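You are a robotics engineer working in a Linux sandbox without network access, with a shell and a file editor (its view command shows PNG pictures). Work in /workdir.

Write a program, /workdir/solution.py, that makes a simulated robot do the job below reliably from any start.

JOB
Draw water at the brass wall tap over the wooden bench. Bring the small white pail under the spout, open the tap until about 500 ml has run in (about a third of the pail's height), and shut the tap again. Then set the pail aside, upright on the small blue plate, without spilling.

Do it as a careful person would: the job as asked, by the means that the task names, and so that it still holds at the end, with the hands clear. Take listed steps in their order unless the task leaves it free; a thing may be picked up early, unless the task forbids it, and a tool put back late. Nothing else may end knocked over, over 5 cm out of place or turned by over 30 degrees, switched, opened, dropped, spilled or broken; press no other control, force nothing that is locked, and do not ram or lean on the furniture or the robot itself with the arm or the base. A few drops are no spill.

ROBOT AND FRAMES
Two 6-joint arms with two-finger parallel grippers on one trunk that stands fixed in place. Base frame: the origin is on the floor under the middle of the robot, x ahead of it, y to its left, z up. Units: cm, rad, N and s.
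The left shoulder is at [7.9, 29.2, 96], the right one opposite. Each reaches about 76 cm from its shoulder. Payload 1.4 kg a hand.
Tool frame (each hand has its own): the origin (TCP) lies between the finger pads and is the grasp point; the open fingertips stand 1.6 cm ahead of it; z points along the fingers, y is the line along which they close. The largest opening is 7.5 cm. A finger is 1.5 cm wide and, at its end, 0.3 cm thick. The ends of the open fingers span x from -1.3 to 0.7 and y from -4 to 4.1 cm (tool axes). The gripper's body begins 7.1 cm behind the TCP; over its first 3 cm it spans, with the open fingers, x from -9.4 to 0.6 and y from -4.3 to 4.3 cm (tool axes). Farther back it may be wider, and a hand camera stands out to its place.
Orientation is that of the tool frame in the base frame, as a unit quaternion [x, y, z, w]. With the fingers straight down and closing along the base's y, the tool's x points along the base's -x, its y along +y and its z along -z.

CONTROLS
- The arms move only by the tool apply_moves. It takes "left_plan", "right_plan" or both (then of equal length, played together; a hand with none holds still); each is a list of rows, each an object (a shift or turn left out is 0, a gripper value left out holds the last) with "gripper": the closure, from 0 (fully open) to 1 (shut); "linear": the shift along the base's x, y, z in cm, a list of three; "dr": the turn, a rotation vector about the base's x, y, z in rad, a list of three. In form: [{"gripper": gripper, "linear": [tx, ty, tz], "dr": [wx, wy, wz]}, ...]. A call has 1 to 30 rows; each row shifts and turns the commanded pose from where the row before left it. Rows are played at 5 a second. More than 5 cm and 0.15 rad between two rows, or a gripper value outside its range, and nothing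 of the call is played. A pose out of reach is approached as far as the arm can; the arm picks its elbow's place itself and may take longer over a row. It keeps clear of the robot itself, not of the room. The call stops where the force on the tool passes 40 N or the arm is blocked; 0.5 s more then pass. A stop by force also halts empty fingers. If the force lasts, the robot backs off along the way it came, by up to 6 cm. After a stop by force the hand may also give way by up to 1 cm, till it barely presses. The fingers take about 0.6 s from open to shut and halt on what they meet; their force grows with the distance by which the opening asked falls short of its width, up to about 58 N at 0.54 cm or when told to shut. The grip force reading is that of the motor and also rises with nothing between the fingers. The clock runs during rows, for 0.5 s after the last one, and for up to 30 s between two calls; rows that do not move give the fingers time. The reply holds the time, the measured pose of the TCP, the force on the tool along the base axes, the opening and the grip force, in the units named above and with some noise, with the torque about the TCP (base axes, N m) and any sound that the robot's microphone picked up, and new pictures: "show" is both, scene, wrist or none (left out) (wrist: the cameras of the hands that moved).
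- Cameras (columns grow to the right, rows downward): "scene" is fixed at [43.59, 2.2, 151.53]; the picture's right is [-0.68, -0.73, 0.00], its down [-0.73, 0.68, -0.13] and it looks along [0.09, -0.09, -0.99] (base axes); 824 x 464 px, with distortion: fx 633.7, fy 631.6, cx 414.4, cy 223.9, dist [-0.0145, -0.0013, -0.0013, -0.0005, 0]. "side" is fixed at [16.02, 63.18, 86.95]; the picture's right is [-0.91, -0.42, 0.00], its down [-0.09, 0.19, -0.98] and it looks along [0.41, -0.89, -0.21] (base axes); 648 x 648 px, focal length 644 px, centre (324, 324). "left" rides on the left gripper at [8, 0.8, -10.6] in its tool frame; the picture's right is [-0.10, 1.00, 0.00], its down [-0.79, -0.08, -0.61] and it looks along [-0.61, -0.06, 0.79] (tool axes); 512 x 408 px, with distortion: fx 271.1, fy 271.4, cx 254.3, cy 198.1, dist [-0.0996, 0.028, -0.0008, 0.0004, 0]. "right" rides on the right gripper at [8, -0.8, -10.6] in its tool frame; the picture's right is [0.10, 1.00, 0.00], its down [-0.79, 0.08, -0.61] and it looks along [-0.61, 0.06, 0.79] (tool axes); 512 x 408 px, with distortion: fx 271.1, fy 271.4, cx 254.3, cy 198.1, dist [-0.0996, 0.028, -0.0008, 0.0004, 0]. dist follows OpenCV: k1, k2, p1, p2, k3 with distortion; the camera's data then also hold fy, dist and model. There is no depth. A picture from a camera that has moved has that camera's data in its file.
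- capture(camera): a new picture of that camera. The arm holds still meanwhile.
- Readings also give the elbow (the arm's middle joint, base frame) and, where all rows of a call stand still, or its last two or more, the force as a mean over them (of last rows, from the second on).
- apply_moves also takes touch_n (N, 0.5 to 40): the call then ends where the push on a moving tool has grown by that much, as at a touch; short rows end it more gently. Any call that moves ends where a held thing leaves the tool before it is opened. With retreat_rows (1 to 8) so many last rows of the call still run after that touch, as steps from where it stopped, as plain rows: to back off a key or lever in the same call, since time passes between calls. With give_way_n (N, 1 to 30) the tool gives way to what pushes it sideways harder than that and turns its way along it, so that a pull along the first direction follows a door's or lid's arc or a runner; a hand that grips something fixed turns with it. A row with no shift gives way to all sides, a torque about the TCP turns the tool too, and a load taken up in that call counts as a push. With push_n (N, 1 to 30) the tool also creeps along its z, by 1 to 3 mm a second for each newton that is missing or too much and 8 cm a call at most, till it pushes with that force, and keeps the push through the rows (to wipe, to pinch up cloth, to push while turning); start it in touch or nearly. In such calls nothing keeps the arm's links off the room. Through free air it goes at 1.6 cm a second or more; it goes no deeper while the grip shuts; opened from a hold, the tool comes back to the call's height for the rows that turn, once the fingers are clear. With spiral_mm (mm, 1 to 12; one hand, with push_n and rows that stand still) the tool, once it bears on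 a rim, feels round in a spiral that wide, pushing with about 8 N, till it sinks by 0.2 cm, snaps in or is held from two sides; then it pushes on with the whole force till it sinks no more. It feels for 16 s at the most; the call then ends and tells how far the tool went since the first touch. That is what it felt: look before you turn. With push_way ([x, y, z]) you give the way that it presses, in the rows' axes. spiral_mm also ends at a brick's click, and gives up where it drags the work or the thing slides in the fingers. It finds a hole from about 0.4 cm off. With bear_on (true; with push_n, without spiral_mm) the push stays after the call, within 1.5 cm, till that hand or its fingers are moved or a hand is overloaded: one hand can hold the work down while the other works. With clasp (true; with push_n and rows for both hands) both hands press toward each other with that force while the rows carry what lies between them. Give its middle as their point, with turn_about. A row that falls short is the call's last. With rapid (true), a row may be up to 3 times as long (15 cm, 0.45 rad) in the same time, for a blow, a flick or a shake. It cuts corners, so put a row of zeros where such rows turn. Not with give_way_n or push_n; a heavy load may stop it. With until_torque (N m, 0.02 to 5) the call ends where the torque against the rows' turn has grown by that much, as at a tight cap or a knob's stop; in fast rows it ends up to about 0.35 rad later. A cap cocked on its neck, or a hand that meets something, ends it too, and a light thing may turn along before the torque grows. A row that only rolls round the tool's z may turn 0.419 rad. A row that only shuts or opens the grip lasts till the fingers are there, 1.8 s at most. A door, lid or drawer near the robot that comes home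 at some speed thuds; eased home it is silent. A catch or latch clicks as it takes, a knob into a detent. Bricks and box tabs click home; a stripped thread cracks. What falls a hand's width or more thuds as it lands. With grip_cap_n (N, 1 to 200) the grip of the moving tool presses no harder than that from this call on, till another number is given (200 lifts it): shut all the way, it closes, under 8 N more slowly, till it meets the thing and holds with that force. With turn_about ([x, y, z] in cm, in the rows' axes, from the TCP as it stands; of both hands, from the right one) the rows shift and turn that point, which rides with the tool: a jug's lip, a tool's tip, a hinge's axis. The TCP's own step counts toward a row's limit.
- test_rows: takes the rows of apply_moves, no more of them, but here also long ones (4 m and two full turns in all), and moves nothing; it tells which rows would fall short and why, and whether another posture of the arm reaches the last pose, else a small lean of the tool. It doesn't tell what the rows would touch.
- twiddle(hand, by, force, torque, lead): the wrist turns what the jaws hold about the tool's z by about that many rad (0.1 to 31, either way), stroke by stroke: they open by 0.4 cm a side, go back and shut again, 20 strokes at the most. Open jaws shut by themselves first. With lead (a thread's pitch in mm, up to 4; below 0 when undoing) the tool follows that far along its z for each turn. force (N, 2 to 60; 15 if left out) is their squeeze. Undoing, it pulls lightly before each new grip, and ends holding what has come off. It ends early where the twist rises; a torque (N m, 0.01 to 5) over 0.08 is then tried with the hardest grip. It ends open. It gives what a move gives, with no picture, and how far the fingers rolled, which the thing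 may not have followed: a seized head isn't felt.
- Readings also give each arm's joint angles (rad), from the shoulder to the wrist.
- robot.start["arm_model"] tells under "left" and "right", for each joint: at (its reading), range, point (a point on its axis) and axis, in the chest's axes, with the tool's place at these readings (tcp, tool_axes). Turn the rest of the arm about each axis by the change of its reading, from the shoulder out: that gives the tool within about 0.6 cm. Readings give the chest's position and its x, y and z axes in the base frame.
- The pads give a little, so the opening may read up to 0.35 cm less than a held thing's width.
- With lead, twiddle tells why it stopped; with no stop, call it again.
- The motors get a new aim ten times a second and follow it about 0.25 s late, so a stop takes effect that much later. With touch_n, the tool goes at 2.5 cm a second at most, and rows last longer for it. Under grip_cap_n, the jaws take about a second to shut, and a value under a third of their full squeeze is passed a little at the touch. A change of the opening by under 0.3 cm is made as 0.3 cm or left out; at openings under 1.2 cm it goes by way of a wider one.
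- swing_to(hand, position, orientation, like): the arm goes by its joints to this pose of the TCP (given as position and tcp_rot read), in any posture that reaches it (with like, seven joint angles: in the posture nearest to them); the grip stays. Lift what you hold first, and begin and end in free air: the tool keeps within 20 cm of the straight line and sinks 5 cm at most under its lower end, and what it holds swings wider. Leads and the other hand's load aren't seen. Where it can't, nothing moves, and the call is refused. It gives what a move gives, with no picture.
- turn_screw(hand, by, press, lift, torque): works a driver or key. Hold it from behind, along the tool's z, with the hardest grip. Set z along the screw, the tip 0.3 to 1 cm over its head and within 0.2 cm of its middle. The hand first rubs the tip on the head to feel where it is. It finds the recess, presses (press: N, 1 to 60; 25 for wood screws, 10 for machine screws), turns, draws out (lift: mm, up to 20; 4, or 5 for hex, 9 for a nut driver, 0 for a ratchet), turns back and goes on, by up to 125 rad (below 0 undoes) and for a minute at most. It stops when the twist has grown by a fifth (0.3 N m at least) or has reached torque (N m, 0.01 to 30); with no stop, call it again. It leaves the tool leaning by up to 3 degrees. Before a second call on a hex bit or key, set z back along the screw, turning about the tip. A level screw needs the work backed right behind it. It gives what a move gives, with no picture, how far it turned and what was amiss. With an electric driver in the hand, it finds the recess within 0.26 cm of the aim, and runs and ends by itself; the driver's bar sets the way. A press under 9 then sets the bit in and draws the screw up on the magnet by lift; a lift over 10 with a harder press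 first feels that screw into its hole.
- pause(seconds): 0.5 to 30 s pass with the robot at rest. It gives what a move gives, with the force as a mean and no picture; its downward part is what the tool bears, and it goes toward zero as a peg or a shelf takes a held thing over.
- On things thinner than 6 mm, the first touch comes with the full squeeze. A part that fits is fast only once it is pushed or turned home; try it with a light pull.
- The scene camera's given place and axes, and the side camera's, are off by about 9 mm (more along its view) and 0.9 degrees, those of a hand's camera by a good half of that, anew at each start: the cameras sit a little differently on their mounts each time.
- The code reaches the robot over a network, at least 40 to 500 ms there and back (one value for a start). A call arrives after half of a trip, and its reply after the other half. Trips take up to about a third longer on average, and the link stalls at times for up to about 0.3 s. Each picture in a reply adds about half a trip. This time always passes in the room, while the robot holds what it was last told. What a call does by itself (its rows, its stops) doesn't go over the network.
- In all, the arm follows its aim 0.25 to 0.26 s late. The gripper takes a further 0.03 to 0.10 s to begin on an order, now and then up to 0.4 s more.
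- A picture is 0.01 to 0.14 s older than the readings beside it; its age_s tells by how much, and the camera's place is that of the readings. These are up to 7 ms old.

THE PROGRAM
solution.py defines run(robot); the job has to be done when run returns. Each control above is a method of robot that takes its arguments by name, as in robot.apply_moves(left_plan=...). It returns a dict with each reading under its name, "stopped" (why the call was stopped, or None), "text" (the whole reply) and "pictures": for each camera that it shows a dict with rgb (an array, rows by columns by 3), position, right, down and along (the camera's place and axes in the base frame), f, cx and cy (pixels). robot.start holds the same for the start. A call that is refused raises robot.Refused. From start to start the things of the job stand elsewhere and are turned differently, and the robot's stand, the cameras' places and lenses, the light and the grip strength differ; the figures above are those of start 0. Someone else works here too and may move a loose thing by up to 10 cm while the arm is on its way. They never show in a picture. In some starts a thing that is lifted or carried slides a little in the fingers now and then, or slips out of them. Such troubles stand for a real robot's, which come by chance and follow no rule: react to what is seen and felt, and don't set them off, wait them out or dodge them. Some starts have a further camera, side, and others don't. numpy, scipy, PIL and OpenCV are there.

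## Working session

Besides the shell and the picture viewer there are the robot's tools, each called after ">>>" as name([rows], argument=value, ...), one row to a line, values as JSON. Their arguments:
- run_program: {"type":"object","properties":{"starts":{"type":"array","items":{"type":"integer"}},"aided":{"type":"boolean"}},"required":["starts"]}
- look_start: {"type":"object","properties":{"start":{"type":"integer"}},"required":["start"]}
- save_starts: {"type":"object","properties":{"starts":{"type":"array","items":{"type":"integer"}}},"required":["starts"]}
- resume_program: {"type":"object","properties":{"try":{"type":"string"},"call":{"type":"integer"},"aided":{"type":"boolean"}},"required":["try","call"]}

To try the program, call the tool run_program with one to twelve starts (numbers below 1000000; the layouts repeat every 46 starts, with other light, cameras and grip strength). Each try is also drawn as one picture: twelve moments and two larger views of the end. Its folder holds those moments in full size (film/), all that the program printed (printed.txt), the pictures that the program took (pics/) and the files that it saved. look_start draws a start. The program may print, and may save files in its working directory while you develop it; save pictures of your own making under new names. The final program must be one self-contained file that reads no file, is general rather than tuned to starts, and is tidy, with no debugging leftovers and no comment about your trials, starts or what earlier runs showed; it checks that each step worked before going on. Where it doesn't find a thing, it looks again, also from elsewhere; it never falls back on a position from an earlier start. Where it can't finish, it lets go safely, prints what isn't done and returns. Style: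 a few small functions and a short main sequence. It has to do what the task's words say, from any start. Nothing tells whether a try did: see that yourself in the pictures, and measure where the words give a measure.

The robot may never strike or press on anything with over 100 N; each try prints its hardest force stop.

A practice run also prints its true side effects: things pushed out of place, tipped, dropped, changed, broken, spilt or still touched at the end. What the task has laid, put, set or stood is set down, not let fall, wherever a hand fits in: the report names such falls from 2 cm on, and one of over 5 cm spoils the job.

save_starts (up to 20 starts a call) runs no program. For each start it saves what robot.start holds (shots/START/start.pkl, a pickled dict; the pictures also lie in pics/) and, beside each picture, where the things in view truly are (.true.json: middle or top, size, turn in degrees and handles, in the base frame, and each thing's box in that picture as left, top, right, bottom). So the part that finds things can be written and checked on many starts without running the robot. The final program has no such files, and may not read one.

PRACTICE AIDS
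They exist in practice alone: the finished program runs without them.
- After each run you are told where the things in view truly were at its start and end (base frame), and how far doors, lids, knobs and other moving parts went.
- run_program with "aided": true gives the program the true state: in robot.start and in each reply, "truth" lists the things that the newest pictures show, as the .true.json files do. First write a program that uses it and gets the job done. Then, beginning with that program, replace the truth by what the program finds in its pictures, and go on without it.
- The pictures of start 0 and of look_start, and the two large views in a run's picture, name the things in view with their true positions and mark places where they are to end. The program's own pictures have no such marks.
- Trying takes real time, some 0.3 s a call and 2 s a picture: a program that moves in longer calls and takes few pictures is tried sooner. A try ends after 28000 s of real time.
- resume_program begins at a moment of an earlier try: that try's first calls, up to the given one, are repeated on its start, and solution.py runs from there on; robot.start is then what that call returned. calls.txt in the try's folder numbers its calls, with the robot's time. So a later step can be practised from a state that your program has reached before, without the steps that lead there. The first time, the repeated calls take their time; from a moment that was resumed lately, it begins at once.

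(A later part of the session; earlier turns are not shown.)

```bash
cd /workdir && ls && cat geo.py && cat kin.py && cat mech.py && cat mont.py && cat lay.py
```

```text
exphead.py
geo.py
kin.py
lay.py
mech.py
mont.py
pics
runs
shots
solution.py
start0
t.py
v
z1.py
import pickle,json,glob,numpy as np,cv2
def load(i):
    s=pickle.load(open(f'shots/{i}/start.pkl','rb'))
    th={}
    for f in glob.glob(f'shots/{i}/pics/*.true.json'):
        for t in json.load(open(f))['things']: th[t['name']]=t
    return s,th
def ray(p,u,v):
    K=np.array([[p['f'],0,p['cx']],[0,p.get('fy',p['f']),p['cy']],[0,0,1.]])
    x,y=cv2.undistortPoints(np.array([[[u,v]]],float),K,np.array(p.get('dist',np.zeros(5)),float))[0,0]
    return x*np.array(p['right'])+y*np.array(p['down'])+np.array(p['along'])
if __name__=='__main__':
  for i,pts in [(7,dict(cap=(200,70),armF=(278,92),armB=(122,90),outL=(297,330),outR=(342,330),flT=(80,137),flB=(80,254),bodyB=(203,236),hubT=(200,76),neckL=(182,120),neckR=(226,120),hubL=(170,90),hubR=(233,90),armtop=(250,83),armbot=(250,100))),
              (18,dict(cap=(199,68),armF=(280,91),armB=(116,91),outL=(303,331),outR=(350,331),flT=(72,142),flB=(72,266),bodyB=(203,243)))]:
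    s,th=load(i); p=s['pictures']['side']
    b=[t for t in json.load(open(f'shots/{i}/pics/000_side.true.json'))['things'] if t['name']=='tap head'][0]['box']
    cx,cy=(b[0]+b[2])//2,(b[1]+b[3])//2+40
    T=np.array(th['tap head']['centre']); print(i,p['position'],p['along'],T,b)
    r={}
    for k,(u,v) in pts.items():
        d=ray(p,cx-80+u/2.5,cy-80+v/2.5); t=(T[1]-p['position'][1])/d[1]; r[k]=p['position']+t*d
    for k in r: print(k,np.round(r[k]-T,2),np.round(r[k]-r['cap'],2))
def proj(p,X):
    X=np.atleast_2d(X)-np.array(p['position']); C=np.array([p['right'],p['down'],p['along']])
    K=np.array([[p['f'],0,p['cx']],[0,p.get('fy',p['f']),p['cy']],[0,0,1.]])
    return cv2.projectPoints((X@C.T).reshape(-1,1,3),np.zeros(3),np.zeros(3),K,np.array(p.get('dist',np.zeros(5)),float))[0][:,0]
def pic(f):
    f=f.replace('.png','')
    p=json.load(open(f+'.json')); p={k:(np.array(v) if isinstance(v,list) else v) for k,v in p.items()}; p['rgb']=cv2.imread(f+'.png')[:,:,::-1].copy(); return p
def circ(c,r,n=60):
    a=np.linspace(0,2*np.pi,n,endpoint=False); return np.array(c)+r*np.c_[np.cos(a),np.sin(a),0*a]
def draw(im,uv,col=(0,0,255)):
    for u,v in uv:
        if abs(u)<5e3 and abs(v)<5e3: cv2.circle(im,(int(round(u)),int(round(v))),1,col,-1)
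import numpy as np,pickle
from scipy.spatial.transform import Rotation as Rot
from scipy.optimize import least_squares
def fk(m,q,full=False):
    R=np.eye(3);t=np.zeros(3);pts=[]
    for a,p,q0,qi in zip(m['axis'],m['point'],m['at'],q):
        a=np.array(a);p=np.array(p); pts.append(R@p+t+[0,0,96])
        Rj=Rot.from_rotvec(a*(qi-q0)).as_matrix()
        t=R@(p-Rj@p)+t; R=R@Rj
    P=R@np.array(m['tcp'])+t+[0,0,96]; A=R@np.array(m['tool_axes']).T
    return (P,A,pts) if full else (P,A)
def tool(heading,tilt,roll=0):
    base=np.diag([-1.,1,-1])
    return (Rot.from_euler('z',heading,degrees=True)*Rot.from_euler('y',-tilt,degrees=True)).as_matrix()@base@Rot.from_euler('z',roll,degrees=True).as_matrix()
def ik(m,P,A,q0=None):
    idx=[0,1,3,4,5,6]; rg=np.array(m['range'])[idx]
    q=np.array(m['at'] if q0 is None else q0,float)
    def f(x):
        q[idx]=x; p,a=fk(m,q); return np.r_[p-P,30*Rot.from_matrix(a@A.T).as_rotvec()]
    r=least_squares(f,np.clip(q[idx],rg[:,0]+1e-3,rg[:,1]-1e-3),bounds=(rg[:,0],rg[:,1]))
    q[idx]=r.x; return q,np.linalg.norm(r.fun)
if __name__=='__main__':
    s=pickle.load(open('shots/0/start.pkl','rb')); M=s['arm_model']
    np.set_printoptions(precision=2,suppress=True,linewidth=150)
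    m=M['right']
    for e in (0.035,0.2,0.4,0.6,0.8,1.0):
        q=np.array(m['at']);q[3]=e; P,A,pts=fk(m,q,True); print(e,np.linalg.norm(pts[4]-pts[1]))
    for side in('right','left'):
      for T in [(69.1,5),(69.1,0),(64.1,5),(64.1,-5),(59.1,5),(59.1,-5)]:
        for tilt in (45,60,70,80,90):
            o=f'{side} {T} tilt {tilt}: '
            for h in ((0,15,30,45,60) if side=='right' else (-45,-30,-15,0,15,30)):
                P=np.array([T[0]-3*np.cos(np.radians(h)),T[1]-3*np.sin(np.radians(h)),74.4])
                q,e=ik(M[side],P,tool(h,tilt)); o+=f' h{h}: {"%.2f"%q[3] if e<0.05 else "X%.1f"%e}'
            print(o)
import numpy as np
from scipy.spatial.transform import Rotation as Rot
np.set_printoptions(precision=2,suppress=True,linewidth=170)
UP=np.array([0,0,1.])
def rot(axis,deg): return Rot.from_euler(axis,deg,degrees=True).as_matrix()
def aim(heading,tilt): return rot('z',heading)@rot('y',-tilt)@np.diag([-1.,1,-1])
class Hand:
    def __init__(s,robot,side):
        s.r=robot;s.side=side;s.last=robot.start;s.sign=1 if side=='left' else -1
        s.shoulder=np.array([7.9,29.2*s.sign])
    def pose(s):
        return np.array(s.last[s.side+'_position']),Rot.from_quat(s.last[s.side+'_tcp_rot']).as_matrix()
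    def play(s,rows,**kw):
        s.last=L=s.r.apply_moves(**{s.side+'_plan':rows},**kw)
        ex=[l for l in L['text'].split('\n') if not l.startswith(('left_','right_','chest','clock')) and 'joints allow' not in l]
        if ex: print('    TEXT',ex)
        return L
    def go(s,P,A=None,step=2.5,rstep=0.1,tol=None,tag='',**kw):
        A=s.pose()[1] if A is None else A; P=np.array(P,float)
        for k in range(4):
            p,a=s.pose(); d=P-p; w=Rot.from_matrix(A@a.T).as_rotvec()
            if k and (tol is None or (np.linalg.norm(d)<tol and np.linalg.norm(w)<0.025)): break
            n=int(min(30,max(1,np.ceil(np.linalg.norm(d)/step),np.ceil(np.linalg.norm(w)/rstep))))
            L=s.play([dict(linear=(d/n).tolist(),dr=(w/n).tolist()) for _ in range(n)],**kw)
            p,a=s.pose()
            print(s.side[0],tag,'t',L['clock'],'goal',P,'err',p-P,'rot',np.degrees(Rot.from_matrix(a@A.T).as_rotvec()),'F',L[s.side+'_ft_force'],'M',L[s.side+'_moment'],'w',L[s.side+'_grip_width'],L['stopped'] or '')
            if L['stopped']: break
    def grip(s,width):
        L=s.play([dict(gripper=1-width/7.5)]); print(s.side[0],'grip',L[s.side+'_grip_width'],L[s.side+'_finger_force'],s.pose()[0]); return L[s.side+'_grip_width']
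    def heading(s,p): d=np.array(p[:2])-s.shoulder; return np.degrees(np.arctan2(d[1],d[0]))
    def dist(s,p): return np.linalg.norm(np.array(p[:2])-s.shoulder)
W={}
def look(robot,cam,tag=''):
    r=robot.capture(camera=cam)
    W.update({t['name']:t for t in r['truth']})
    p=W.get('small berry pail'); print('  LOOK',cam,tag,p and (p['centre'],p['tilt'],p['foot_top_z']),W.get('side plate',{}).get('centre'),W.get('tap head',{}).get('now'))
def pail(): return np.array(W['small berry pail']['centre'])+[0,0,7]
def plate(): return np.array(W['side plate']['centre'])
def tap(): return np.array(W['tap head']['centre'])+[0,0,.9]
TILT=50
def hold_pose(h,rim,heading,lean=0):
    F=rot('z',heading)@rot('y',lean)
    return rim+F@[0.8,6.5*h.sign,-3],F@rot('x',-5.7*h.sign)@aim(0,TILT)
def take(robot,h,heading):
    P,A=hold_pose(h,pail(),heading)
    h.grip(5)
    h.go(P+[0,0,12]-4*rot('z',heading)[:,0],A); look(robot,h.side,'pre1')
    P,A=hold_pose(h,pail(),heading); h.go(P+[0,0,6.5],A,tol=.5); look(robot,h.side,'pre2')
    P,A=hold_pose(h,pail(),heading); h.go(P+[0,0,6.5],A,tol=.5); 
    h.go(P,A,step=1,tol=.4,tag='down'); look(robot,h.side,'pre3')
    h.grip(0); look(robot,h.side,'gripped')
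def carry(h,rim,heading,lean=0,**kw):
    h.go(*hold_pose(h,np.array(rim),heading,lean),step=1,rstep=.05,**kw)
def release(h):
    h.grip(4); p,a=h.pose(); h.go(p+[0,0,6.5],a,step=1.5); h.go(p+[0,0,10]-6*a[:,2],a)
def watch(R):
    T=tap(); hd=35
    R.go(T+rot('z',hd)@[-16,0,0]+[0,2,2],aim(hd,28),tag='watch')
def turn(R,T,a0,a1,n):
    rows=[]
    p,a=R.pose()
    for i in range(n):
        Rz=rot('z',(a1-a0)/n); q=T+Rz@(p-T); rows.append(dict(linear=(q-p).tolist(),dr=[0,0,np.radians((a1-a0)/n)])); p=q
    L=R.play(rows); z=R.pose()[1][:,1]
    print('TURN t',L['clock'],'heading',np.degrees(np.arctan2(-z[0],z[1])),R.pose()[0]-T,L['right_ft_force'],L['right_moment'],L['right_grip_width'],L['left_position'],L['left_ft_force'],L['left_moment'])
def run(robot):
    W.clear(); W.update({t['name']:t for t in robot.start['truth']})
    R=Hand(robot,'right');L=Hand(robot,'left')
    L.go([30,28,88],aim(-15,10))
    R.go([33,-14,88],aim(10,0)); look(robot,'right','survey')
    R.go([38,-14,84],aim(25,28)); look(robot,'right','survey2')
    T=tap()
    if L.dist(pail())>58 or pail()[0]>T[0]-14:
        xs,ys=np.meshgrid(np.arange(T[0]-25,T[0]-14,1.),np.arange(-30,25,1.)); c=np.c_[xs.ravel(),ys.ravel()]
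        ok=(np.linalg.norm(c-plate()[:2],axis=1)>17)&(np.linalg.norm(c-L.shoulder,axis=1)<57)&(np.linalg.norm(c-R.shoulder,axis=1)<57)
        spot=c[ok][np.argmin(np.linalg.norm(c[ok]-pail()[:2],axis=1))]
        hd=R.heading(pail()); take(robot,R,hd)
        carry(R,pail()+[0,0,3.5],hd,tol=.5); look(robot,'right','lifted')
        hd=R.heading(spot); carry(R,[*spot,62.5],hd); look(robot,'right','carried')
        carry(R,[*spot,58.5],hd,touch_n=6,tag='setdown'); look(robot,'right','down')
        release(R)
    R.go([34,-24,82],aim(35,15)); look(robot,'right','aside')
    hd=L.heading(pail()); take(robot,L,hd); look(robot,'right','Lgripped')
    carry(L,pail()+[0,0,3.5],hd,tol=.5); look(robot,'right','lifted')
    hd=-15; e=rot('z',hd)[:,0]; F=np.array([T[0]-7,T[1]+2.5,0])
    carry(L,F-9*e+[0,0,63],hd,0,tol=.5); look(robot,'left','before')
    watch(R); look(robot,'right','before')
    carry(L,F-9*e+[0,0,63.3],hd,18,tol=.4); look(robot,'right','leaned')
    carry(L,F-1*e+[0,0,63.3],hd,18,tol=.4); look(robot,'right','passed')
    carry(L,F+[0,0,62.6],hd,0,tol=.4); look(robot,'right','under'); look(robot,'left','under'); look(robot,'side')
    for dur in (4,4):
        R.grip(3.5)
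        R.go(T+[-11,0,2],aim(0,62)); look(robot,'right','tap1')
        R.go(T+[-7,0,.6],aim(0,62),tol=.3); look(robot,'right','tap2')
        R.go(T+[-3.3,0,0],aim(0,62),step=.8,tol=.3); look(robot,'right','tap3')
        R.grip(0); look(robot,'right','tap4')
        turn(R,T,0,38,6); look(robot,'right','open')
        robot.pause(seconds=dur)
        turn(R,T,38,-10,7); look(robot,'right','shut'); look(robot,'side')
        R.grip(3.5); R.go(T+[-10,0,2],aim(0,62)); look(robot,'right','tap5')
        watch(R); look(robot,'right','level'); look(robot,'left','level')
    L.last=robot.pause(seconds=.5)
    carry(L,F-1*e+[0,0,63.3],hd,18,tol=.4); look(robot,'right','leaned')
    carry(L,F-9*e+[0,0,63.3],hd,18,tol=.4); look(robot,'right','out')
    carry(L,F-9*e+[0,0,63],hd,0,tol=.4); look(robot,'right','out2')
    R.go(plate()+rot('z',50)@[-16,0,0]+[0,0,30],aim(50,20))
    carry(L,[*plate()[:2],62.6],hd,tol=.4); look(robot,'right','over'); look(robot,'left','over')
    carry(L,[*plate()[:2],59.3],hd,touch_n=6,tag='setdown'); look(robot,'right','down')
    release(L); look(robot,'right','end'); look(robot,'left','end')
import cv2,numpy as np,sys
def mont(files,out,cols=4,w=412):
    ims=[]
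    for f in files:
        im=cv2.imread(f) if isinstance(f,str) else f
        if im is None: im=np.zeros((10,10,3),np.uint8)
        h=int(im.shape[0]*w/im.shape[1]); im=cv2.resize(im,(w,h),interpolation=cv2.INTER_AREA if w<im.shape[1] else cv2.INTER_CUBIC)
        if isinstance(f,str): cv2.putText(im,f[-34:],(3,12),0,0.4,(0,255,0),1)
        ims.append(im)
    H=max(i.shape[0] for i in ims)
    ims=[np.pad(i,((0,H-i.shape[0]),(0,0),(0,0))) for i in ims]
    while len(ims)%cols: ims.append(ims[0]*0)
    cv2.imwrite(out,np.vstack([np.hstack(ims[i:i+cols]) for i in range(0,len(ims),cols)]))
if __name__=='__main__':
    mont(sys.argv[4:],sys.argv[1],int(sys.argv[2]),int(sys.argv[3]))
import pickle,json,glob,numpy as np,os
for i in sorted(int(d) for d in os.listdir('shots')):
    s=pickle.load(open(f'shots/{i}/start.pkl','rb'))
    th={}
    for f in glob.glob(f'shots/{i}/pics/*.true.json'):
        for t in json.load(open(f))['things']: th[t['name']]=t
    o=f'{i:3d} '
    for n in th:
        t=th[n]
        if 'pail' in n: o+=f"pail {t['centre']} {t['size']} "
    for n in th:
        t=th[n]
        if 'plate' in n: o+=f"plate {t['centre']} {t['size']} "
    t=th.get('tap head')
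    if t:o+=f"tap {t['centre']} {t['shut_open']} "
    o+=str([n for n in th if n not in('small berry pail','side plate','tap head')])
    print(o)
    print('      ',list(s['pictures']),s['pictures']['scene']['position'],s['pictures']['scene']['along'],s['pictures']['scene']['f'],s['left_position'],s['right_position'],s['chest position'])
```

```bash
cd /workdir && ls runs runs/008_start4 runs/008_start4/pics && cat runs/008_start4/printed.txt | head -150 && cat shots/0/pics/*right*.true.json; cat runs/008_start4/pics/003*.json
```

```text
runs:
004_start1
005_start1
006_start1
007_start1
008_start4
009_start4

runs/008_start4:
calls.txt
film
film.png
pics
printed.txt
solution.py

runs/008_start4/pics:
000_left.json
000_left.png
000_right.json
000_right.png
000_scene.json
000_scene.png
000_side.json
000_side.png
003_right.json
003_right.png
006_right.json
006_right.png
009_right.json
009_right.png
013_right.json
013_right.png
016_right.json
016_right.png
019_right.json
019_right.png
022_right.json
022_right.png
025_right.json
025_right.png
027_right.json
027_right.png
033_right.json
033_right.png
037_left.json
037_left.png
040_left.json
040_left.png
044_left.json
044_left.png
046_left.json
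046_left.png
047_right.json
047_right.png
052_right.json
052_right.png
056_left.json
056_left.png
058_right.json
058_right.png
061_right.json
061_right.png
063_right.json
063_right.png
069_right.json
069_right.png
070_left.json
070_left.png
071_side.json
071_side.png
075_right.json
075_right.png
080_right.json
080_right.png
083_right.json
083_right.png
085_right.json
085_right.png
088_right.json
088_right.png
092_right.json
092_right.png
093_side.json
093_side.png
097_right.json
097_right.png
099_right.json
099_right.png
100_left.json
100_left.png
104_right.json
104_right.png
107_right.json
107_right.png
109_right.json
109_right.png
112_right.json
112_right.png
114_right.json
114_right.png
118_right.json
118_right.png
119_side.json
119_side.png
122_right.json
122_right.png
125_right.json
125_right.png
126_left.json
126_left.png
133_right.json
133_right.png
139_right.json
139_right.png
142_right.json
142_right.png
149_right.json
149_right.png
150_left.json
150_left.png
152_right.json
152_right.png
157_right.json
157_right.png
158_left.json
158_left.png
l  t 2.0 goal [30. 28. 88.] err [-0.07 -0.08 -0.14] rot [0.17 0.14 0.13] F [5.0, 0.1, 0.2] M [-0.05, 0.06, -0.04] w 7.52 
r  t 3.5 goal [ 33. -14.  88.] err [ 0.26 -0.06  0.05] rot [ 0.38 -0.43 -0.24] F [3.1, 0.3, 0.5] M [0.03, 0.11, -0.06] w 7.52 
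  LOOK right survey ([58.1, -20.8, 52.0], 0, [45.0, 59.0]) [58.5, 7.9, 46.2] 0.0
r  t 5.8 goal [ 38. -14.  84.] err [-0.47  0.23 -0.39] rot [-0.71  0.82 -0.  ] F [5.3, 3.1, -1.0] M [-0.1, 0.07, 0.02] w 7.52 
  LOOK right survey2 ([58.1, -20.8, 52.0], 0, [45.0, 59.0]) [58.5, 7.9, 46.2] 0.0
r grip 5.0 0.0 [ 37.52 -13.78  83.61]
r  t 10.4 goal [ 56.02 -27.74  68.  ] err [0.11 0.07 0.62] rot [-0.11 -0.28  0.3 ] F [-3.5, 0.3, 2.8] M [-0.09, 0.01, -0.03] w 5.0 
  LOOK right pre1 ([58.1, -20.8, 52.0], 0, [45.0, 59.0]) [58.5, 7.9, 46.2] 0.0
r  t 12.0 goal [ 59.96 -27.08  62.5 ] err [ 0.3  -0.31  0.48] rot [ 0.21 -1.12 -0.01] F [-5.2, -1.1, 4.6] M [-0.01, -0.07, 0.08] w 5.0 
r  t 12.9 goal [ 59.96 -27.08  62.5 ] err [-0.02 -0.   -0.09] rot [-0.06  0.25  0.12] F [-4.9, 0.0, 3.4] M [0.01, -0.09, 0.07] w 5.0 
  LOOK right pre2 ([58.1, -20.8, 52.0], 0, [45.0, 59.0]) [58.5, 7.9, 46.2] 0.0
r  t 14.2 goal [ 59.96 -27.08  62.5 ] err [ 0.08  0.01 -0.03] rot [0.11 0.11 0.06] F [-0.5, -0.4, 0.3] M [0.01, 0.0, 0.09] w 5.0 
r down t 16.3 goal [ 59.96 -27.08  56.  ] err [-0.28  0.1  -0.22] rot [ 0.13  0.48 -0.02] F [-1.4, 0.0, 3.9] M [0.01, 0.13, 0.03] w 5.0 
  LOOK right pre3 ([58.1, -20.8, 52.0], 0, [45.0, 59.0]) [58.5, 7.9, 46.2] 0.0
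r grip 0.76 49.8 [ 59.68 -27.02  55.77]
  LOOK right gripped ([58.1, -20.4, 52.5], 5, [44.8, 60.2]) [58.5, 7.9, 46.2] 0.0
r  t 20.1 goal [ 59.96 -26.68  60.  ] err [-0.73 -0.12 -1.47] rot [-0.26  1.38 -0.13] F [3.8, 0.9, -7.8] M [0.0, -0.04, 0.0] w 0.64 
r  t 21.2 goal [ 59.96 -26.68  60.  ] err [-0.26 -0.14 -0.21] rot [-0.34  0.49 -0.12] F [4.6, -0.2, -7.7] M [-0.07, 0.06, 0.05] w 0.64 
  LOOK right lifted ([58.4, -19.9, 55.8], 5, [48.2, 63.5]) [58.5, 7.9, 46.2] 0.0
r  t 25.1 goal [ 51.51 -16.59  59.5 ] err [-0.13 -0.07  0.07] rot [-0.1   0.25 -0.18] F [0.1, -1.0, -1.4] M [-0.08, 0.07, 0.07] w 0.64 
  LOOK right carried ([48.5, -10.4, 55.7], 5, [48.0, 63.3]) [58.5, 7.9, 46.2] 0.0
    TEXT ["stopped in row 2 (right hand): the force on the tool changed by as much as was asked; the commanded pose now lies on the row's line, as far along as the tool got"]
r setdown t 26.7 goal [ 51.51 -16.59  55.5 ] err [-0.15 -0.19  3.96] rot [-0.42  0.49 -0.18] F [0.1, 0.7, 0.3] M [-0.04, -0.05, 0.01] w 0.64 stopped in row 2 (right hand): the force on the tool changed by as much as was asked; the commanded pose now lies on the row's line, as far along as the tool got
  LOOK right down ([48.5, -10.4, 55.6], 5, [48.0, 63.2]) [58.5, 7.9, 46.2] 0.0
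r grip 4.04 0.0 [ 51.36 -16.75  59.46]
r  t 29.8 goal [ 51.36 -16.75  65.96] err [ 0.08  0.05 -0.34] rot [ 0.11 -0.5  -0.02] F [2.3, 0.1, -5.6] M [-0.02, -0.1, 0.03] w 4.04 
r  t 31.4 goal [ 47.36 -18.95  73.35] err [0.38 0.16 0.3 ] rot [ 0.01 -0.09 -0.26] F [3.8, 1.7, -3.8] M [0.04, -0.06, -0.08] w 4.04 
r  t 33.5 goal [ 34. -24.  82.] err [-0.5  -0.1  -0.15] rot [ 0.61  1.11 -0.14] F [0.1, -1.0, -2.8] M [0.07, -0.06, -0.04] w 4.04 
  LOOK right aside ([48.8, -9.6, 52.0], 0, [45.0, 59.0]) [58.5, 7.9, 46.2] 0.0
l grip 5.0 0.0 [29.84 27.91 87.86]
l  t 39.1 goal [50.95 -2.68 68.  ] err [0.1  0.43 0.33] rot [0.26 0.09 0.49] F [-2.9, 2.8, 4.7] M [0.13, 0.04, 0.04] w 5.0 
  LOOK left pre1 ([48.8, -9.6, 52.0], 0, [45.0, 59.0]) [58.5, 7.9, 46.2] 0.0
l  t 40.7 goal [53.85 -5.43 62.5 ] err [ 0.34 -0.31  0.25] rot [-0.52 -0.79 -0.34] F [-6.4, 4.3, 5.0] M [-0.03, -0.08, -0.04] w 5.0 
l  t 41.7 goal [53.85 -5.43 62.5 ] err [ 0.05 -0.17  0.02] rot [-0.09 -0.14 -0.43] F [-1.4, 0.1, 2.7] M [0.01, -0.01, -0.03] w 5.0 
  LOOK left pre2 ([48.8, -9.6, 52.0], 0, [45.0, 59.0]) [58.5, 7.9, 46.2] 0.0
l  t 42.9 goal [53.85 -5.43 62.5 ] err [-0.04 -0.07 -0.09] rot [-0.12  0.05 -0.22] F [1.2, 0.4, -0.3] M [0.04, 0.0, -0.03] w 5.0 
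l down t 45.0 goal [53.85 -5.43 56.  ] err [-0.21  0.08 -0.16] rot [0.33 0.87 0.05] F [-4.2, 3.1, 4.4] M [-0.03, 0.03, -0.05] w 5.0 
  LOOK left pre3 ([48.8, -9.6, 52.0], 0, [45.0, 59.0]) [58.5, 7.9, 46.2] 0.0
l grip 0.72 50.4 [53.77 -5.41 55.95]
  LOOK left gripped ([48.3, -10.3, 52.1], 1, [44.9, 59.3]) [58.5, 7.9, 46.2] 0.0
  LOOK right Lgripped ([48.3, -10.3, 52.1], 1, [44.9, 59.3]) [58.5, 7.9, 46.2] 0.0
l  t 48.8 goal [53.35 -6.13 59.6 ] err [-0.97  0.68 -1.82] rot [1.46 1.32 0.3 ] F [3.4, -3.1, -5.9] M [0.01, -0.08, -0.08] w 0.72 
l  t 50.1 goal [53.35 -6.13 59.6 ] err [-0.33  0.3  -0.47] rot [0.47 0.77 0.29] F [-0.2, 0.1, -2.7] M [0.06, -0.09, 0.03] w 0.72 
l  t 51.0 goal [53.35 -6.13 59.6 ] err [-0.11  0.15 -0.15] rot [0.06 0.33 0.19] F [-1.7, 1.8, -2.4] M [0.05, -0.08, 0.06] w 0.72 
  LOOK right lifted ([47.6, -10.9, 55.6], 1, [48.4, 62.7]) [58.5, 7.9, 46.2] 0.0
l  t 55.8 goal [55.86 10.9  60.  ] err [-0.13 -0.65  0.29] rot [ 0.76 -0.35 -0.97] F [3.0, -2.0, -7.6] M [0.07, 0.02, -0.08] w 0.64 
l  t 56.7 goal [55.86 10.9  60.  ] err [0.19 0.03 0.33] rot [ 0.07 -0.41  0.25] F [1.3, -0.9, -3.2] M [0.16, 0.02, 0.0] w 0.64 
  LOOK left before ([54.3, 3.8, 56.8], 9, [48.4, 65.2]) [58.5, 7.9, 46.2] 0.0
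r watch t 60.2 goal [55.99 -7.18 76.4 ] err [ 0.18 -0.19  0.88] rot [-0.23 -1.22  0.11] F [-10.3, -4.8, 1.6] M [0.01, -0.11, 0.06] w 4.04 
  LOOK right before ([54.3, 3.8, 56.8], 9, [48.4, 65.2]) [58.5, 7.9, 46.2] 0.0
l  t 62.8 goal [54.93 11.15 60.2 ] err [-0.15  0.1  -0.09] rot [-0.15 -0.37  0.32] F [-2.8, 0.4, -1.2] M [0.09, -0.14, 0.04] w 0.64 
  LOOK right leaned ([51.8, 4.5, 56.0], 10, [47.6, 64.5]) [58.5, 7.9, 46.2] 0.0
l  t 65.8 goal [62.66  9.08 60.2 ] err [-0.01 -0.07  0.01] rot [0.53 0.86 0.05] F [0.4, -1.3, -0.8] M [0.12, 0.03, 0.05] w 0.64 
  LOOK right passed ([63.2, 1.0, 59.3], 6, [51.6, 67.0]) [58.5, 7.9, 46.2] 0.0
l  t 68.3 goal [64.56  8.57 59.6 ] err [ 3.3  -1.18  4.39] rot [-2.99 -7.29  1.62] F [0.5, -2.3, 2.6] M [0.48, 0.34, 0.55] w 0.72 
l  t 70.2 goal [64.56  8.57 59.6 ] err [-0.46  0.29 -1.01] rot [ 0.19  1.77 -1.47] F [-7.1, 3.6, 6.8] M [0.0, -0.06, 0.02] w 0.64 
l  t 71.3 goal [64.56  8.57 59.6 ] err [-0.57  0.17 -0.97] rot [ 0.14  1.14 -0.66] F [2.4, -0.5, 1.0] M [-0.06, 0.04, -0.11] w 0.64 
l  t 72.4 goal [64.56  8.57 59.6 ] err [-0.57  0.17 -0.95] rot [0.04 0.98 0.08] F [5.7, -2.5, -3.4] M [-0.07, -0.05, -0.09] w 0.64 
  LOOK right under ([61.2, 2.1, 54.7], 4, [47.1, 62.3]) [58.5, 7.9, 46.2] 0.0
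  LOOK left under ([61.2, 2.1, 54.7], 4, [47.1, 62.3]) [58.5, 7.9, 46.2] 0.0
  LOOK side  ([61.2, 2.1, 54.7], 4, [47.1, 62.3]) [58.5, 7.9, 46.2] 0.0
r grip 3.52 0.0 [56.21 -7.32 77.33]
r  t 77.0 goal [58.1  0.  76.4] err [-0.28 -0.15 -0.31] rot [-0.18  1.23  0.29] F [-3.6, -3.9, 2.1] M [-0.08, 0.13, 0.07] w 3.52 
  LOOK right tap1 ([61.2, 2.1, 54.7], 4, [47.1, 62.3]) [58.5, 7.9, 46.2] 0.0
r  t 78.4 goal [62.1  0.  75. ] err [0.18 0.52 0.41] rot [ 0.85 -1.18 -0.29] F [-6.2, -4.3, 4.1] M [0.01, 0.09, 0.01] w 3.52 
r  t 79.3 goal [62.1  0.  75. ] err [0.21 0.23 0.18] rot [ 0.1  -0.42  0.06] F [-3.2, -0.5, 1.4] M [0.04, -0.02, -0.06] w 3.52 
r  t 80.3 goal [62.1  0.  75. ] err [ 0.06 -0.04 -0.11] rot [-0.06  0.15  0.1 ] F [1.7, 1.2, -0.4] M [0.0, -0.03, -0.04] w 3.52 
  LOOK right tap2 ([61.2, 2.1, 54.7], 4, [47.1, 62.3]) [58.5, 7.9, 46.2] 0.0
r  t 82.3 goal [65.8  0.  74.4] err [-0.19 -0.2   0.13] rot [-0.04  0.25 -0.16] F [-3.0, -1.6, 2.4] M [-0.03, -0.01, 0.0] w 3.52 
r  t 83.2 goal [65.8  0.  74.4] err [-0.03 -0.09 -0.17] rot [-0.04  0.15 -0.16] F [-7.3, -4.7, 2.1] M [0.04, -0.03, -0.01] w 3.52 
  LOOK right tap3 ([61.2, 2.1, 54.7], 4, [47.1, 62.3]) [58.5, 7.9, 46.2] 0.0
r grip 1.0 50.2 [65.76 -0.46 74.18]
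  LOOK right tap4 ([61.2, 2.1, 54.7], 4, [47.1, 62.3]) [58.5, 7.9, 46.2] -0.0
TURN t 86.9 heading 37.13430704941542 [-2.84 -2.04 -0.12] [-21.3, -6.8, 10.0] [-0.09, -0.19, -0.57] 1.2 [63.94, 8.78, 58.59] [3.3, -1.3, -1.4] [-0.04, 0.02, -0.03]
  LOOK right open ([61.2, 2.2, 54.7], 4, [47.1, 62.3]) [58.5, 7.9, 46.2] 15.0
TURN t 94.4 heading -9.255788269909303 [-3.02 -0.23 -0.28] [-9.7, -7.0, 5.8] [-0.17, 0.08, 0.55] 1.12 [63.95, 8.78, 58.6] [0.2, 0.2, -0.4] [-0.07, -0.1, -0.06]
  LOOK right shut ([61.2, 2.1, 54.7], 4, [47.1, 62.3]) [58.5, 7.9, 46.2] -0.0
  LOOK side  ([61.2, 2.1, 54.7], 4, [47.1, 62.3]) [58.5, 7.9, 46.2] -0.0
r grip 3.52 0.1 [66.42  0.36 74.31]
r  t 97.7 goal [59.1  0.  76.4] err [-0.06 -0.1  -1.29] rot [ 0.35  0.82 -0.59] F [8.8, 5.1, -5.0] M [0.01, 0.0, -0.01] w 3.52 
  LOOK right tap5 ([61.2, 2.1, 54.7], 4, [47.1, 62.3]) [58.5, 7.9, 46.2] -0.0
r watch t 100.6 goal [55.99 -7.18 76.4 ] err [0.02 0.51 1.19] rot [ 1.12 -1.18  0.09] F [-7.6, -3.4, 1.5] M [0.03, -0.08, -0.06] w 3.52 
  LOOK right level ([61.2, 2.1, 54.7], 3, [47.1, 62.3]) [58.5, 7.9, 46.2] -0.0
  LOOK left level ([61.2, 2.1, 54.7], 3, [47.1, 62.3]) [58.5, 7.9, 46.2] -0.0
r grip 3.52 0.1 [56.03 -6.67 77.6 ]
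r  t 104.6 goal [58.1  0.  76.4] err [-0.53 -0.4  -0.53] rot [-0.28  1.49  0.9 ] F [-5.1, -4.6, 2.2] M [-0.03, 0.03, 0.07] w 3.52 
  LOOK right tap1 ([61.2, 2.1, 54.7], 3, [47.1, 62.2]) [58.5, 7.9, 46.2] -0.0
r  t 106.1 goal [62.1  0.  75. ] err [0.23 0.35 0.55] rot [ 0.86 -1.03 -0.55] F [-6.7, -4.5, 2.7] M [0.08, -0.09, -0.05] w 3.52 
r  t 107.0 goal [62.1  0.  75. ] err [0.11 0.14 0.04] rot [ 0.18 -0.26 -0.29] F [-2.9, -2.2, 2.6] M [0.01, -0.03, -0.05] w 3.52 
  LOOK right tap2 ([61.2, 2.1, 54.7], 3, [47.1, 62.2]) [58.5, 7.9, 46.2] -0.0
r  t 109.0 goal [65.8  0.  74.4] err [-0.02  0.03 -0.1 ] rot [-0.33  0.15  0.33] F [-13.6, -8.7, 5.5] M [0.05, -0.07, 0.03] w 3.52 
  LOOK right tap3 ([61.2, 2.1, 54.7], 3, [47.1, 62.2]) [58.5, 7.9, 46.2] -0.0
r grip 1.0 49.7 [65.82 -0.48 74.25]
  LOOK right tap4 ([61.2, 2.2, 54.7], 3, [47.1, 62.2]) [58.5, 7.9, 46.2] 0.1
TURN t 112.8 heading 37.09354354108382 [-2.76 -2.15 -0.02] [-21.7, -8.1, 10.2] [-0.06, -0.35, -0.54] 1.16 [63.92, 8.79, 58.6] [1.7, 0.1, -0.2] [-0.06, -0.08, -0.04]
  LOOK right open ([61.2, 2.2, 54.6], 3, [47.1, 62.2]) [58.5, 7.9, 46.2] 17.3
TURN t 120.1 heading -8.460067339742908 [-3.01 -0.19 -0.13] [-5.9, -4.8, 3.9] [-0.13, 0.1, 0.48] 1.12 [63.93, 8.81, 58.62] [0.9, 0.1, -0.9] [-0.01, -0.07, -0.02]
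  LOOK right shut ([61.2, 2.2, 54.6], 3, [47.1, 62.2]) [58.5, 7.9, 46.2] -0.0
  LOOK side  ([61.2, 2.2, 54.6], 3, [47.1, 62.2]) [58.5, 7.9, 46.2] -0.0
    TEXT ['right hand out of reach, approached as far as the arm can: row 1 (row 1: the arm is stretched; short by 0.0 cm and 0.07 rad)']
r grip 3.52 0.0 [66.14 -0.27 74.33]
r  t 124.0 goal [59.1  0.  76.4] err [-0.46  0.27 -1.88] rot [-0.86  1.07 -0.79] F [1.8, 0.8, -2.8] M [-0.07, 0.04, 0.01] w 3.52 
  LOOK right tap5 ([61.2, 2.2, 54.6], 3, [47.1, 62.2]) [58.5, 7.9, 46.2] -0.0
r watch t 126.8 goal [55.99 -7.18 76.4 ] err [0.4  0.77 1.7 ] rot [ 1.8  -0.82 -0.09] F [-10.4, -4.5, 1.1] M [0.07, -0.06, -0.02] w 3.52 
  LOOK right level ([61.2, 2.2, 54.7], 3, [47.1, 62.2]) [58.5, 7.9, 46.2] -0.0
  LOOK left level ([61.2, 2.2, 54.7], 3, [47.1, 62.2]) [58.5, 7.9, 46.2] -0.0
l  t 130.6 goal [62.66  9.08 60.2 ] err [-2.07  1.   -1.9 ] rot [2.72 3.86 0.17] F [-2.5, 1.5, -0.9] M [0.19, -0.01, 0.01] w 0.64 
l  t 131.9 goal [62.66  9.08 60.2 ] err [-0.4   0.19 -1.28] rot [0.78 0.83 0.  ] F [12.3, -4.5, -9.6] M [0.21, 0.12, 0.02] w 0.64 
l  t 133.0 goal [62.66  9.08 60.2 ] err [ 0.93 -0.26  1.29] rot [-0.97 -2.48 -0.1 ] F [-2.9, 0.7, -2.2] M [0.16, -0.22, 0.02] w 0.64 
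l  t 134.1 goal [62.66  9.08 60.2 ] err [ 0.31 -0.17  0.73] rot [-0.35 -0.03 -0.13] F [8.2, -2.6, -4.9] M [0.24, 0.01, -0.09] w 0.64 
  LOOK right leaned ([58.1, 2.8, 57.1], 18, [47.6, 66.6]) [58.5, 7.9, 46.2] -0.0
l  t 137.0 goal [54.93 11.15 60.2 ] err [0.99 0.05 0.68] rot [-1.69 -2.21  0.87] F [-2.0, 0.0, -2.9] M [0.01, -0.21, 0.07] w 0.64 
l  t 138.1 goal [54.93 11.15 60.2 ] err [-2.04  0.42 -0.73] rot [ 1.72  4.23 -0.86] F [-7.2, 3.1, 4.3] M [0.04, -0.02, -0.07] w 0.64 
l  t 139.4 goal [54.93 11.15 60.2 ] err [-0.37 -0.14 -0.15] rot [ 0.33  0.94 -0.5 ] F [-6.9, 3.1, 3.0] M [0.21, 0.09, -0.09] w 0.64 
l  t 140.3 goal [54.93 11.15 60.2 ] err [ 0.9  -0.39  0.41] rot [-0.48 -1.7  -0.27] F [2.1, -0.5, -3.1] M [0.18, 0.07, -0.13] w 0.64 
  LOOK right out ([52.1, 4.2, 56.5], 16, [47.2, 65.7]) [61.8, 6.9, 46.2] -0.0
l  t 142.6 goal [55.86 10.9  60.  ] err [ 0.35  0.24 -0.19] rot [-0.21  0.52  0.52] F [-3.0, 0.0, 2.2] M [0.14, 0.06, 0.03] w 0.64 
l  t 143.5 goal [55.86 10.9  60.  ] err [-0.03  0.14 -0.22] rot [ 0.11 -0.05  0.22] F [1.4, -0.3, -1.7] M [0.15, 0.05, 0.01] w 0.64 
  LOOK right out2 ([53.3, 4.4, 55.8], 3, [48.3, 63.4]) [61.8, 6.9, 46.2] -0.0
r  t 145.3 goal [51.52 -5.36 76.2 ] err [ 0.12 -0.24  0.02] rot [-0.07 -0.08 -0.43] F [-6.1, -4.1, 1.6] M [0.05, -0.08, -0.04] w 3.52 
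l  t 147.8 goal [64.26 12.97 59.6 ] err [-1.13 -0.   -1.15] rot [1.08 1.37 0.13] F [-9.3, 2.5, 4.0] M [0.21, -0.14, 0.0] w 0.64 
l  t 149.0 goal [64.26 12.97 59.6 ] err [-0.78  0.17 -0.98] rot [ 1.04  1.56 -0.3 ] F [-6.7, 1.2, 0.4] M [0.27, -0.06, -0.09] w 0.64 
l  t 150.1 goal [64.26 12.97 59.6 ] err [-0.58  0.31 -0.91] rot [ 0.68  1.61 -0.34] F [-7.9, 2.7, -0.1] M [0.31, -0.1, -0.16] w 0.64 
l  t 151.2 goal [64.26 12.97 59.6 ] err [-0.55  0.15 -0.88] rot [ 0.73  1.59 -0.44] F [-9.4, 2.8, 0.6] M [0.27, 0.0, -0.26] w 0.64 
  LOOK right over ([60.7, 6.8, 54.5], 2, [47.2, 61.8]) [61.8, 6.9, 46.2] -0.0
  LOOK left over ([60.7, 6.8, 54.5], 2, [47.2, 61.8]) [61.8, 6.9, 46.2] -0.0
    TEXT ["stopped in row 1 (left hand): the force on the tool changed by as much as was asked; the commanded pose now lies on the row's line, as far along as the tool got"]
l setdown t 152.9 goal [64.26 12.97 56.3 ] err [-1.25  0.57  1.83] rot [ 2.22  3.15 -0.58] F [-1.8, 1.4, 0.1] M [0.13, -0.09, -0.05] w 0.64 stopped in row 1 (left hand): the force on the tool changed by as much as was asked; the commanded pose now lies on the row's line, as far along as the tool got
  LOOK right down ([60.1, 7.3, 53.8], 4, [46.2, 61.4]) [61.8, 6.9, 46.2] -0.0
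l grip 3.96 0.0 [63.3  13.43 58.34]
l  t 156.1 goal [63.3  13.43 64.84] err [ 0.33 -0.1  -0.31] rot [-0.68 -0.89  0.18] F [7.3, -2.0, -5.7] M [0.09, -0.04, -0.01] w 3.96 
l  t 157.6 goal [59.14 14.91 72.4 ] err [ 0.14 -0.23  0.5 ] rot [-0.55 -0.38  0.31] F [5.3, -1.7, -4.0] M [0.03, -0.09, 0.09] w 3.96 
  LOOK right end ([60.9, 7.1, 53.2], 5, [45.3, 61.1]) [61.8, 6.9, 46.2] -0.0
  LOOK left end ([60.9, 7.1, 53.2], 5, [45.3, 61.1]) [61.8, 6.9, 46.2] -0.0
{"time_s": 0.0, "things": [{"name": "small berry pail", "centre": [51.9, -19.0, 52.0], "size": [14.0, 14.0, 14.0], "yaw": 141.0, "tilt": 0, "foot_top_z": [45.0, 59.0], "box": [187, 112, 254, 191]}, {"name": "side plate", "centre": [60.9, 3.4, 46.2], "size": [18.0, 17.1, 2.4], "yaw": 71.0, "tilt": 0, "foot_top_z": [45.0, 47.3], "box": [276, 145, 345, 203]}, {"name": "shower flow control", "centre": [68.9, -22.5, 104.0], "handles": [[68.9, -21.9, 104.0]], "moves": "turns", "axis": [0.0, -1.0, 0.0], "pivot": [68.9, -25.0, 104.0], "now": 0.0, "shut_open": [0.0, 90.0]}, {"name": "tap head", "centre": [69.1, 0.0, 73.5], "handles": [[69.1, 0.0, 73.8]], "moves": "turns", "axis": [0.0, 0.0, 1.0], "pivot": [69.1, 0.0, 71.5], "now": 0.0, "shut_open": [0.0, 85.0], "box": [288, 267, 323, 291]}]}{"position": [25.39, -16.23, 98.56], "right": [-0.2641, 0.9645, 0.0066], "down": [0.7577, 0.2033, 0.6201], "along": [0.5967, 0.1688, -0.7845], "f": 271.1, "cx": 254.3, "cy": 198.1, "fy": 271.4, "dist": [-0.0996, 0.028, -0.0008, 0.0004, 0], "model": "radial", "age_s": 0.026}
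```

```bash
cd /workdir && P=runs/008_start4/pics && python3 mont.py v/a.png 3 512 $P/003_right.png $P/006_right.png $P/009_right.png $P/013_right.png $P/016_right.png $P/019_right.png $P/033_right.png $P/037_left.png $P/046_left.png && python3 mont.py v/b.png 3 512 $P/056_left.png $P/058_right.png $P/069_right.png $P/070_left.png $P/075_right.png $P/080_right.png $P/083_right.png $P/088_right.png $P/125_right.png
```

```text
(no output)
```

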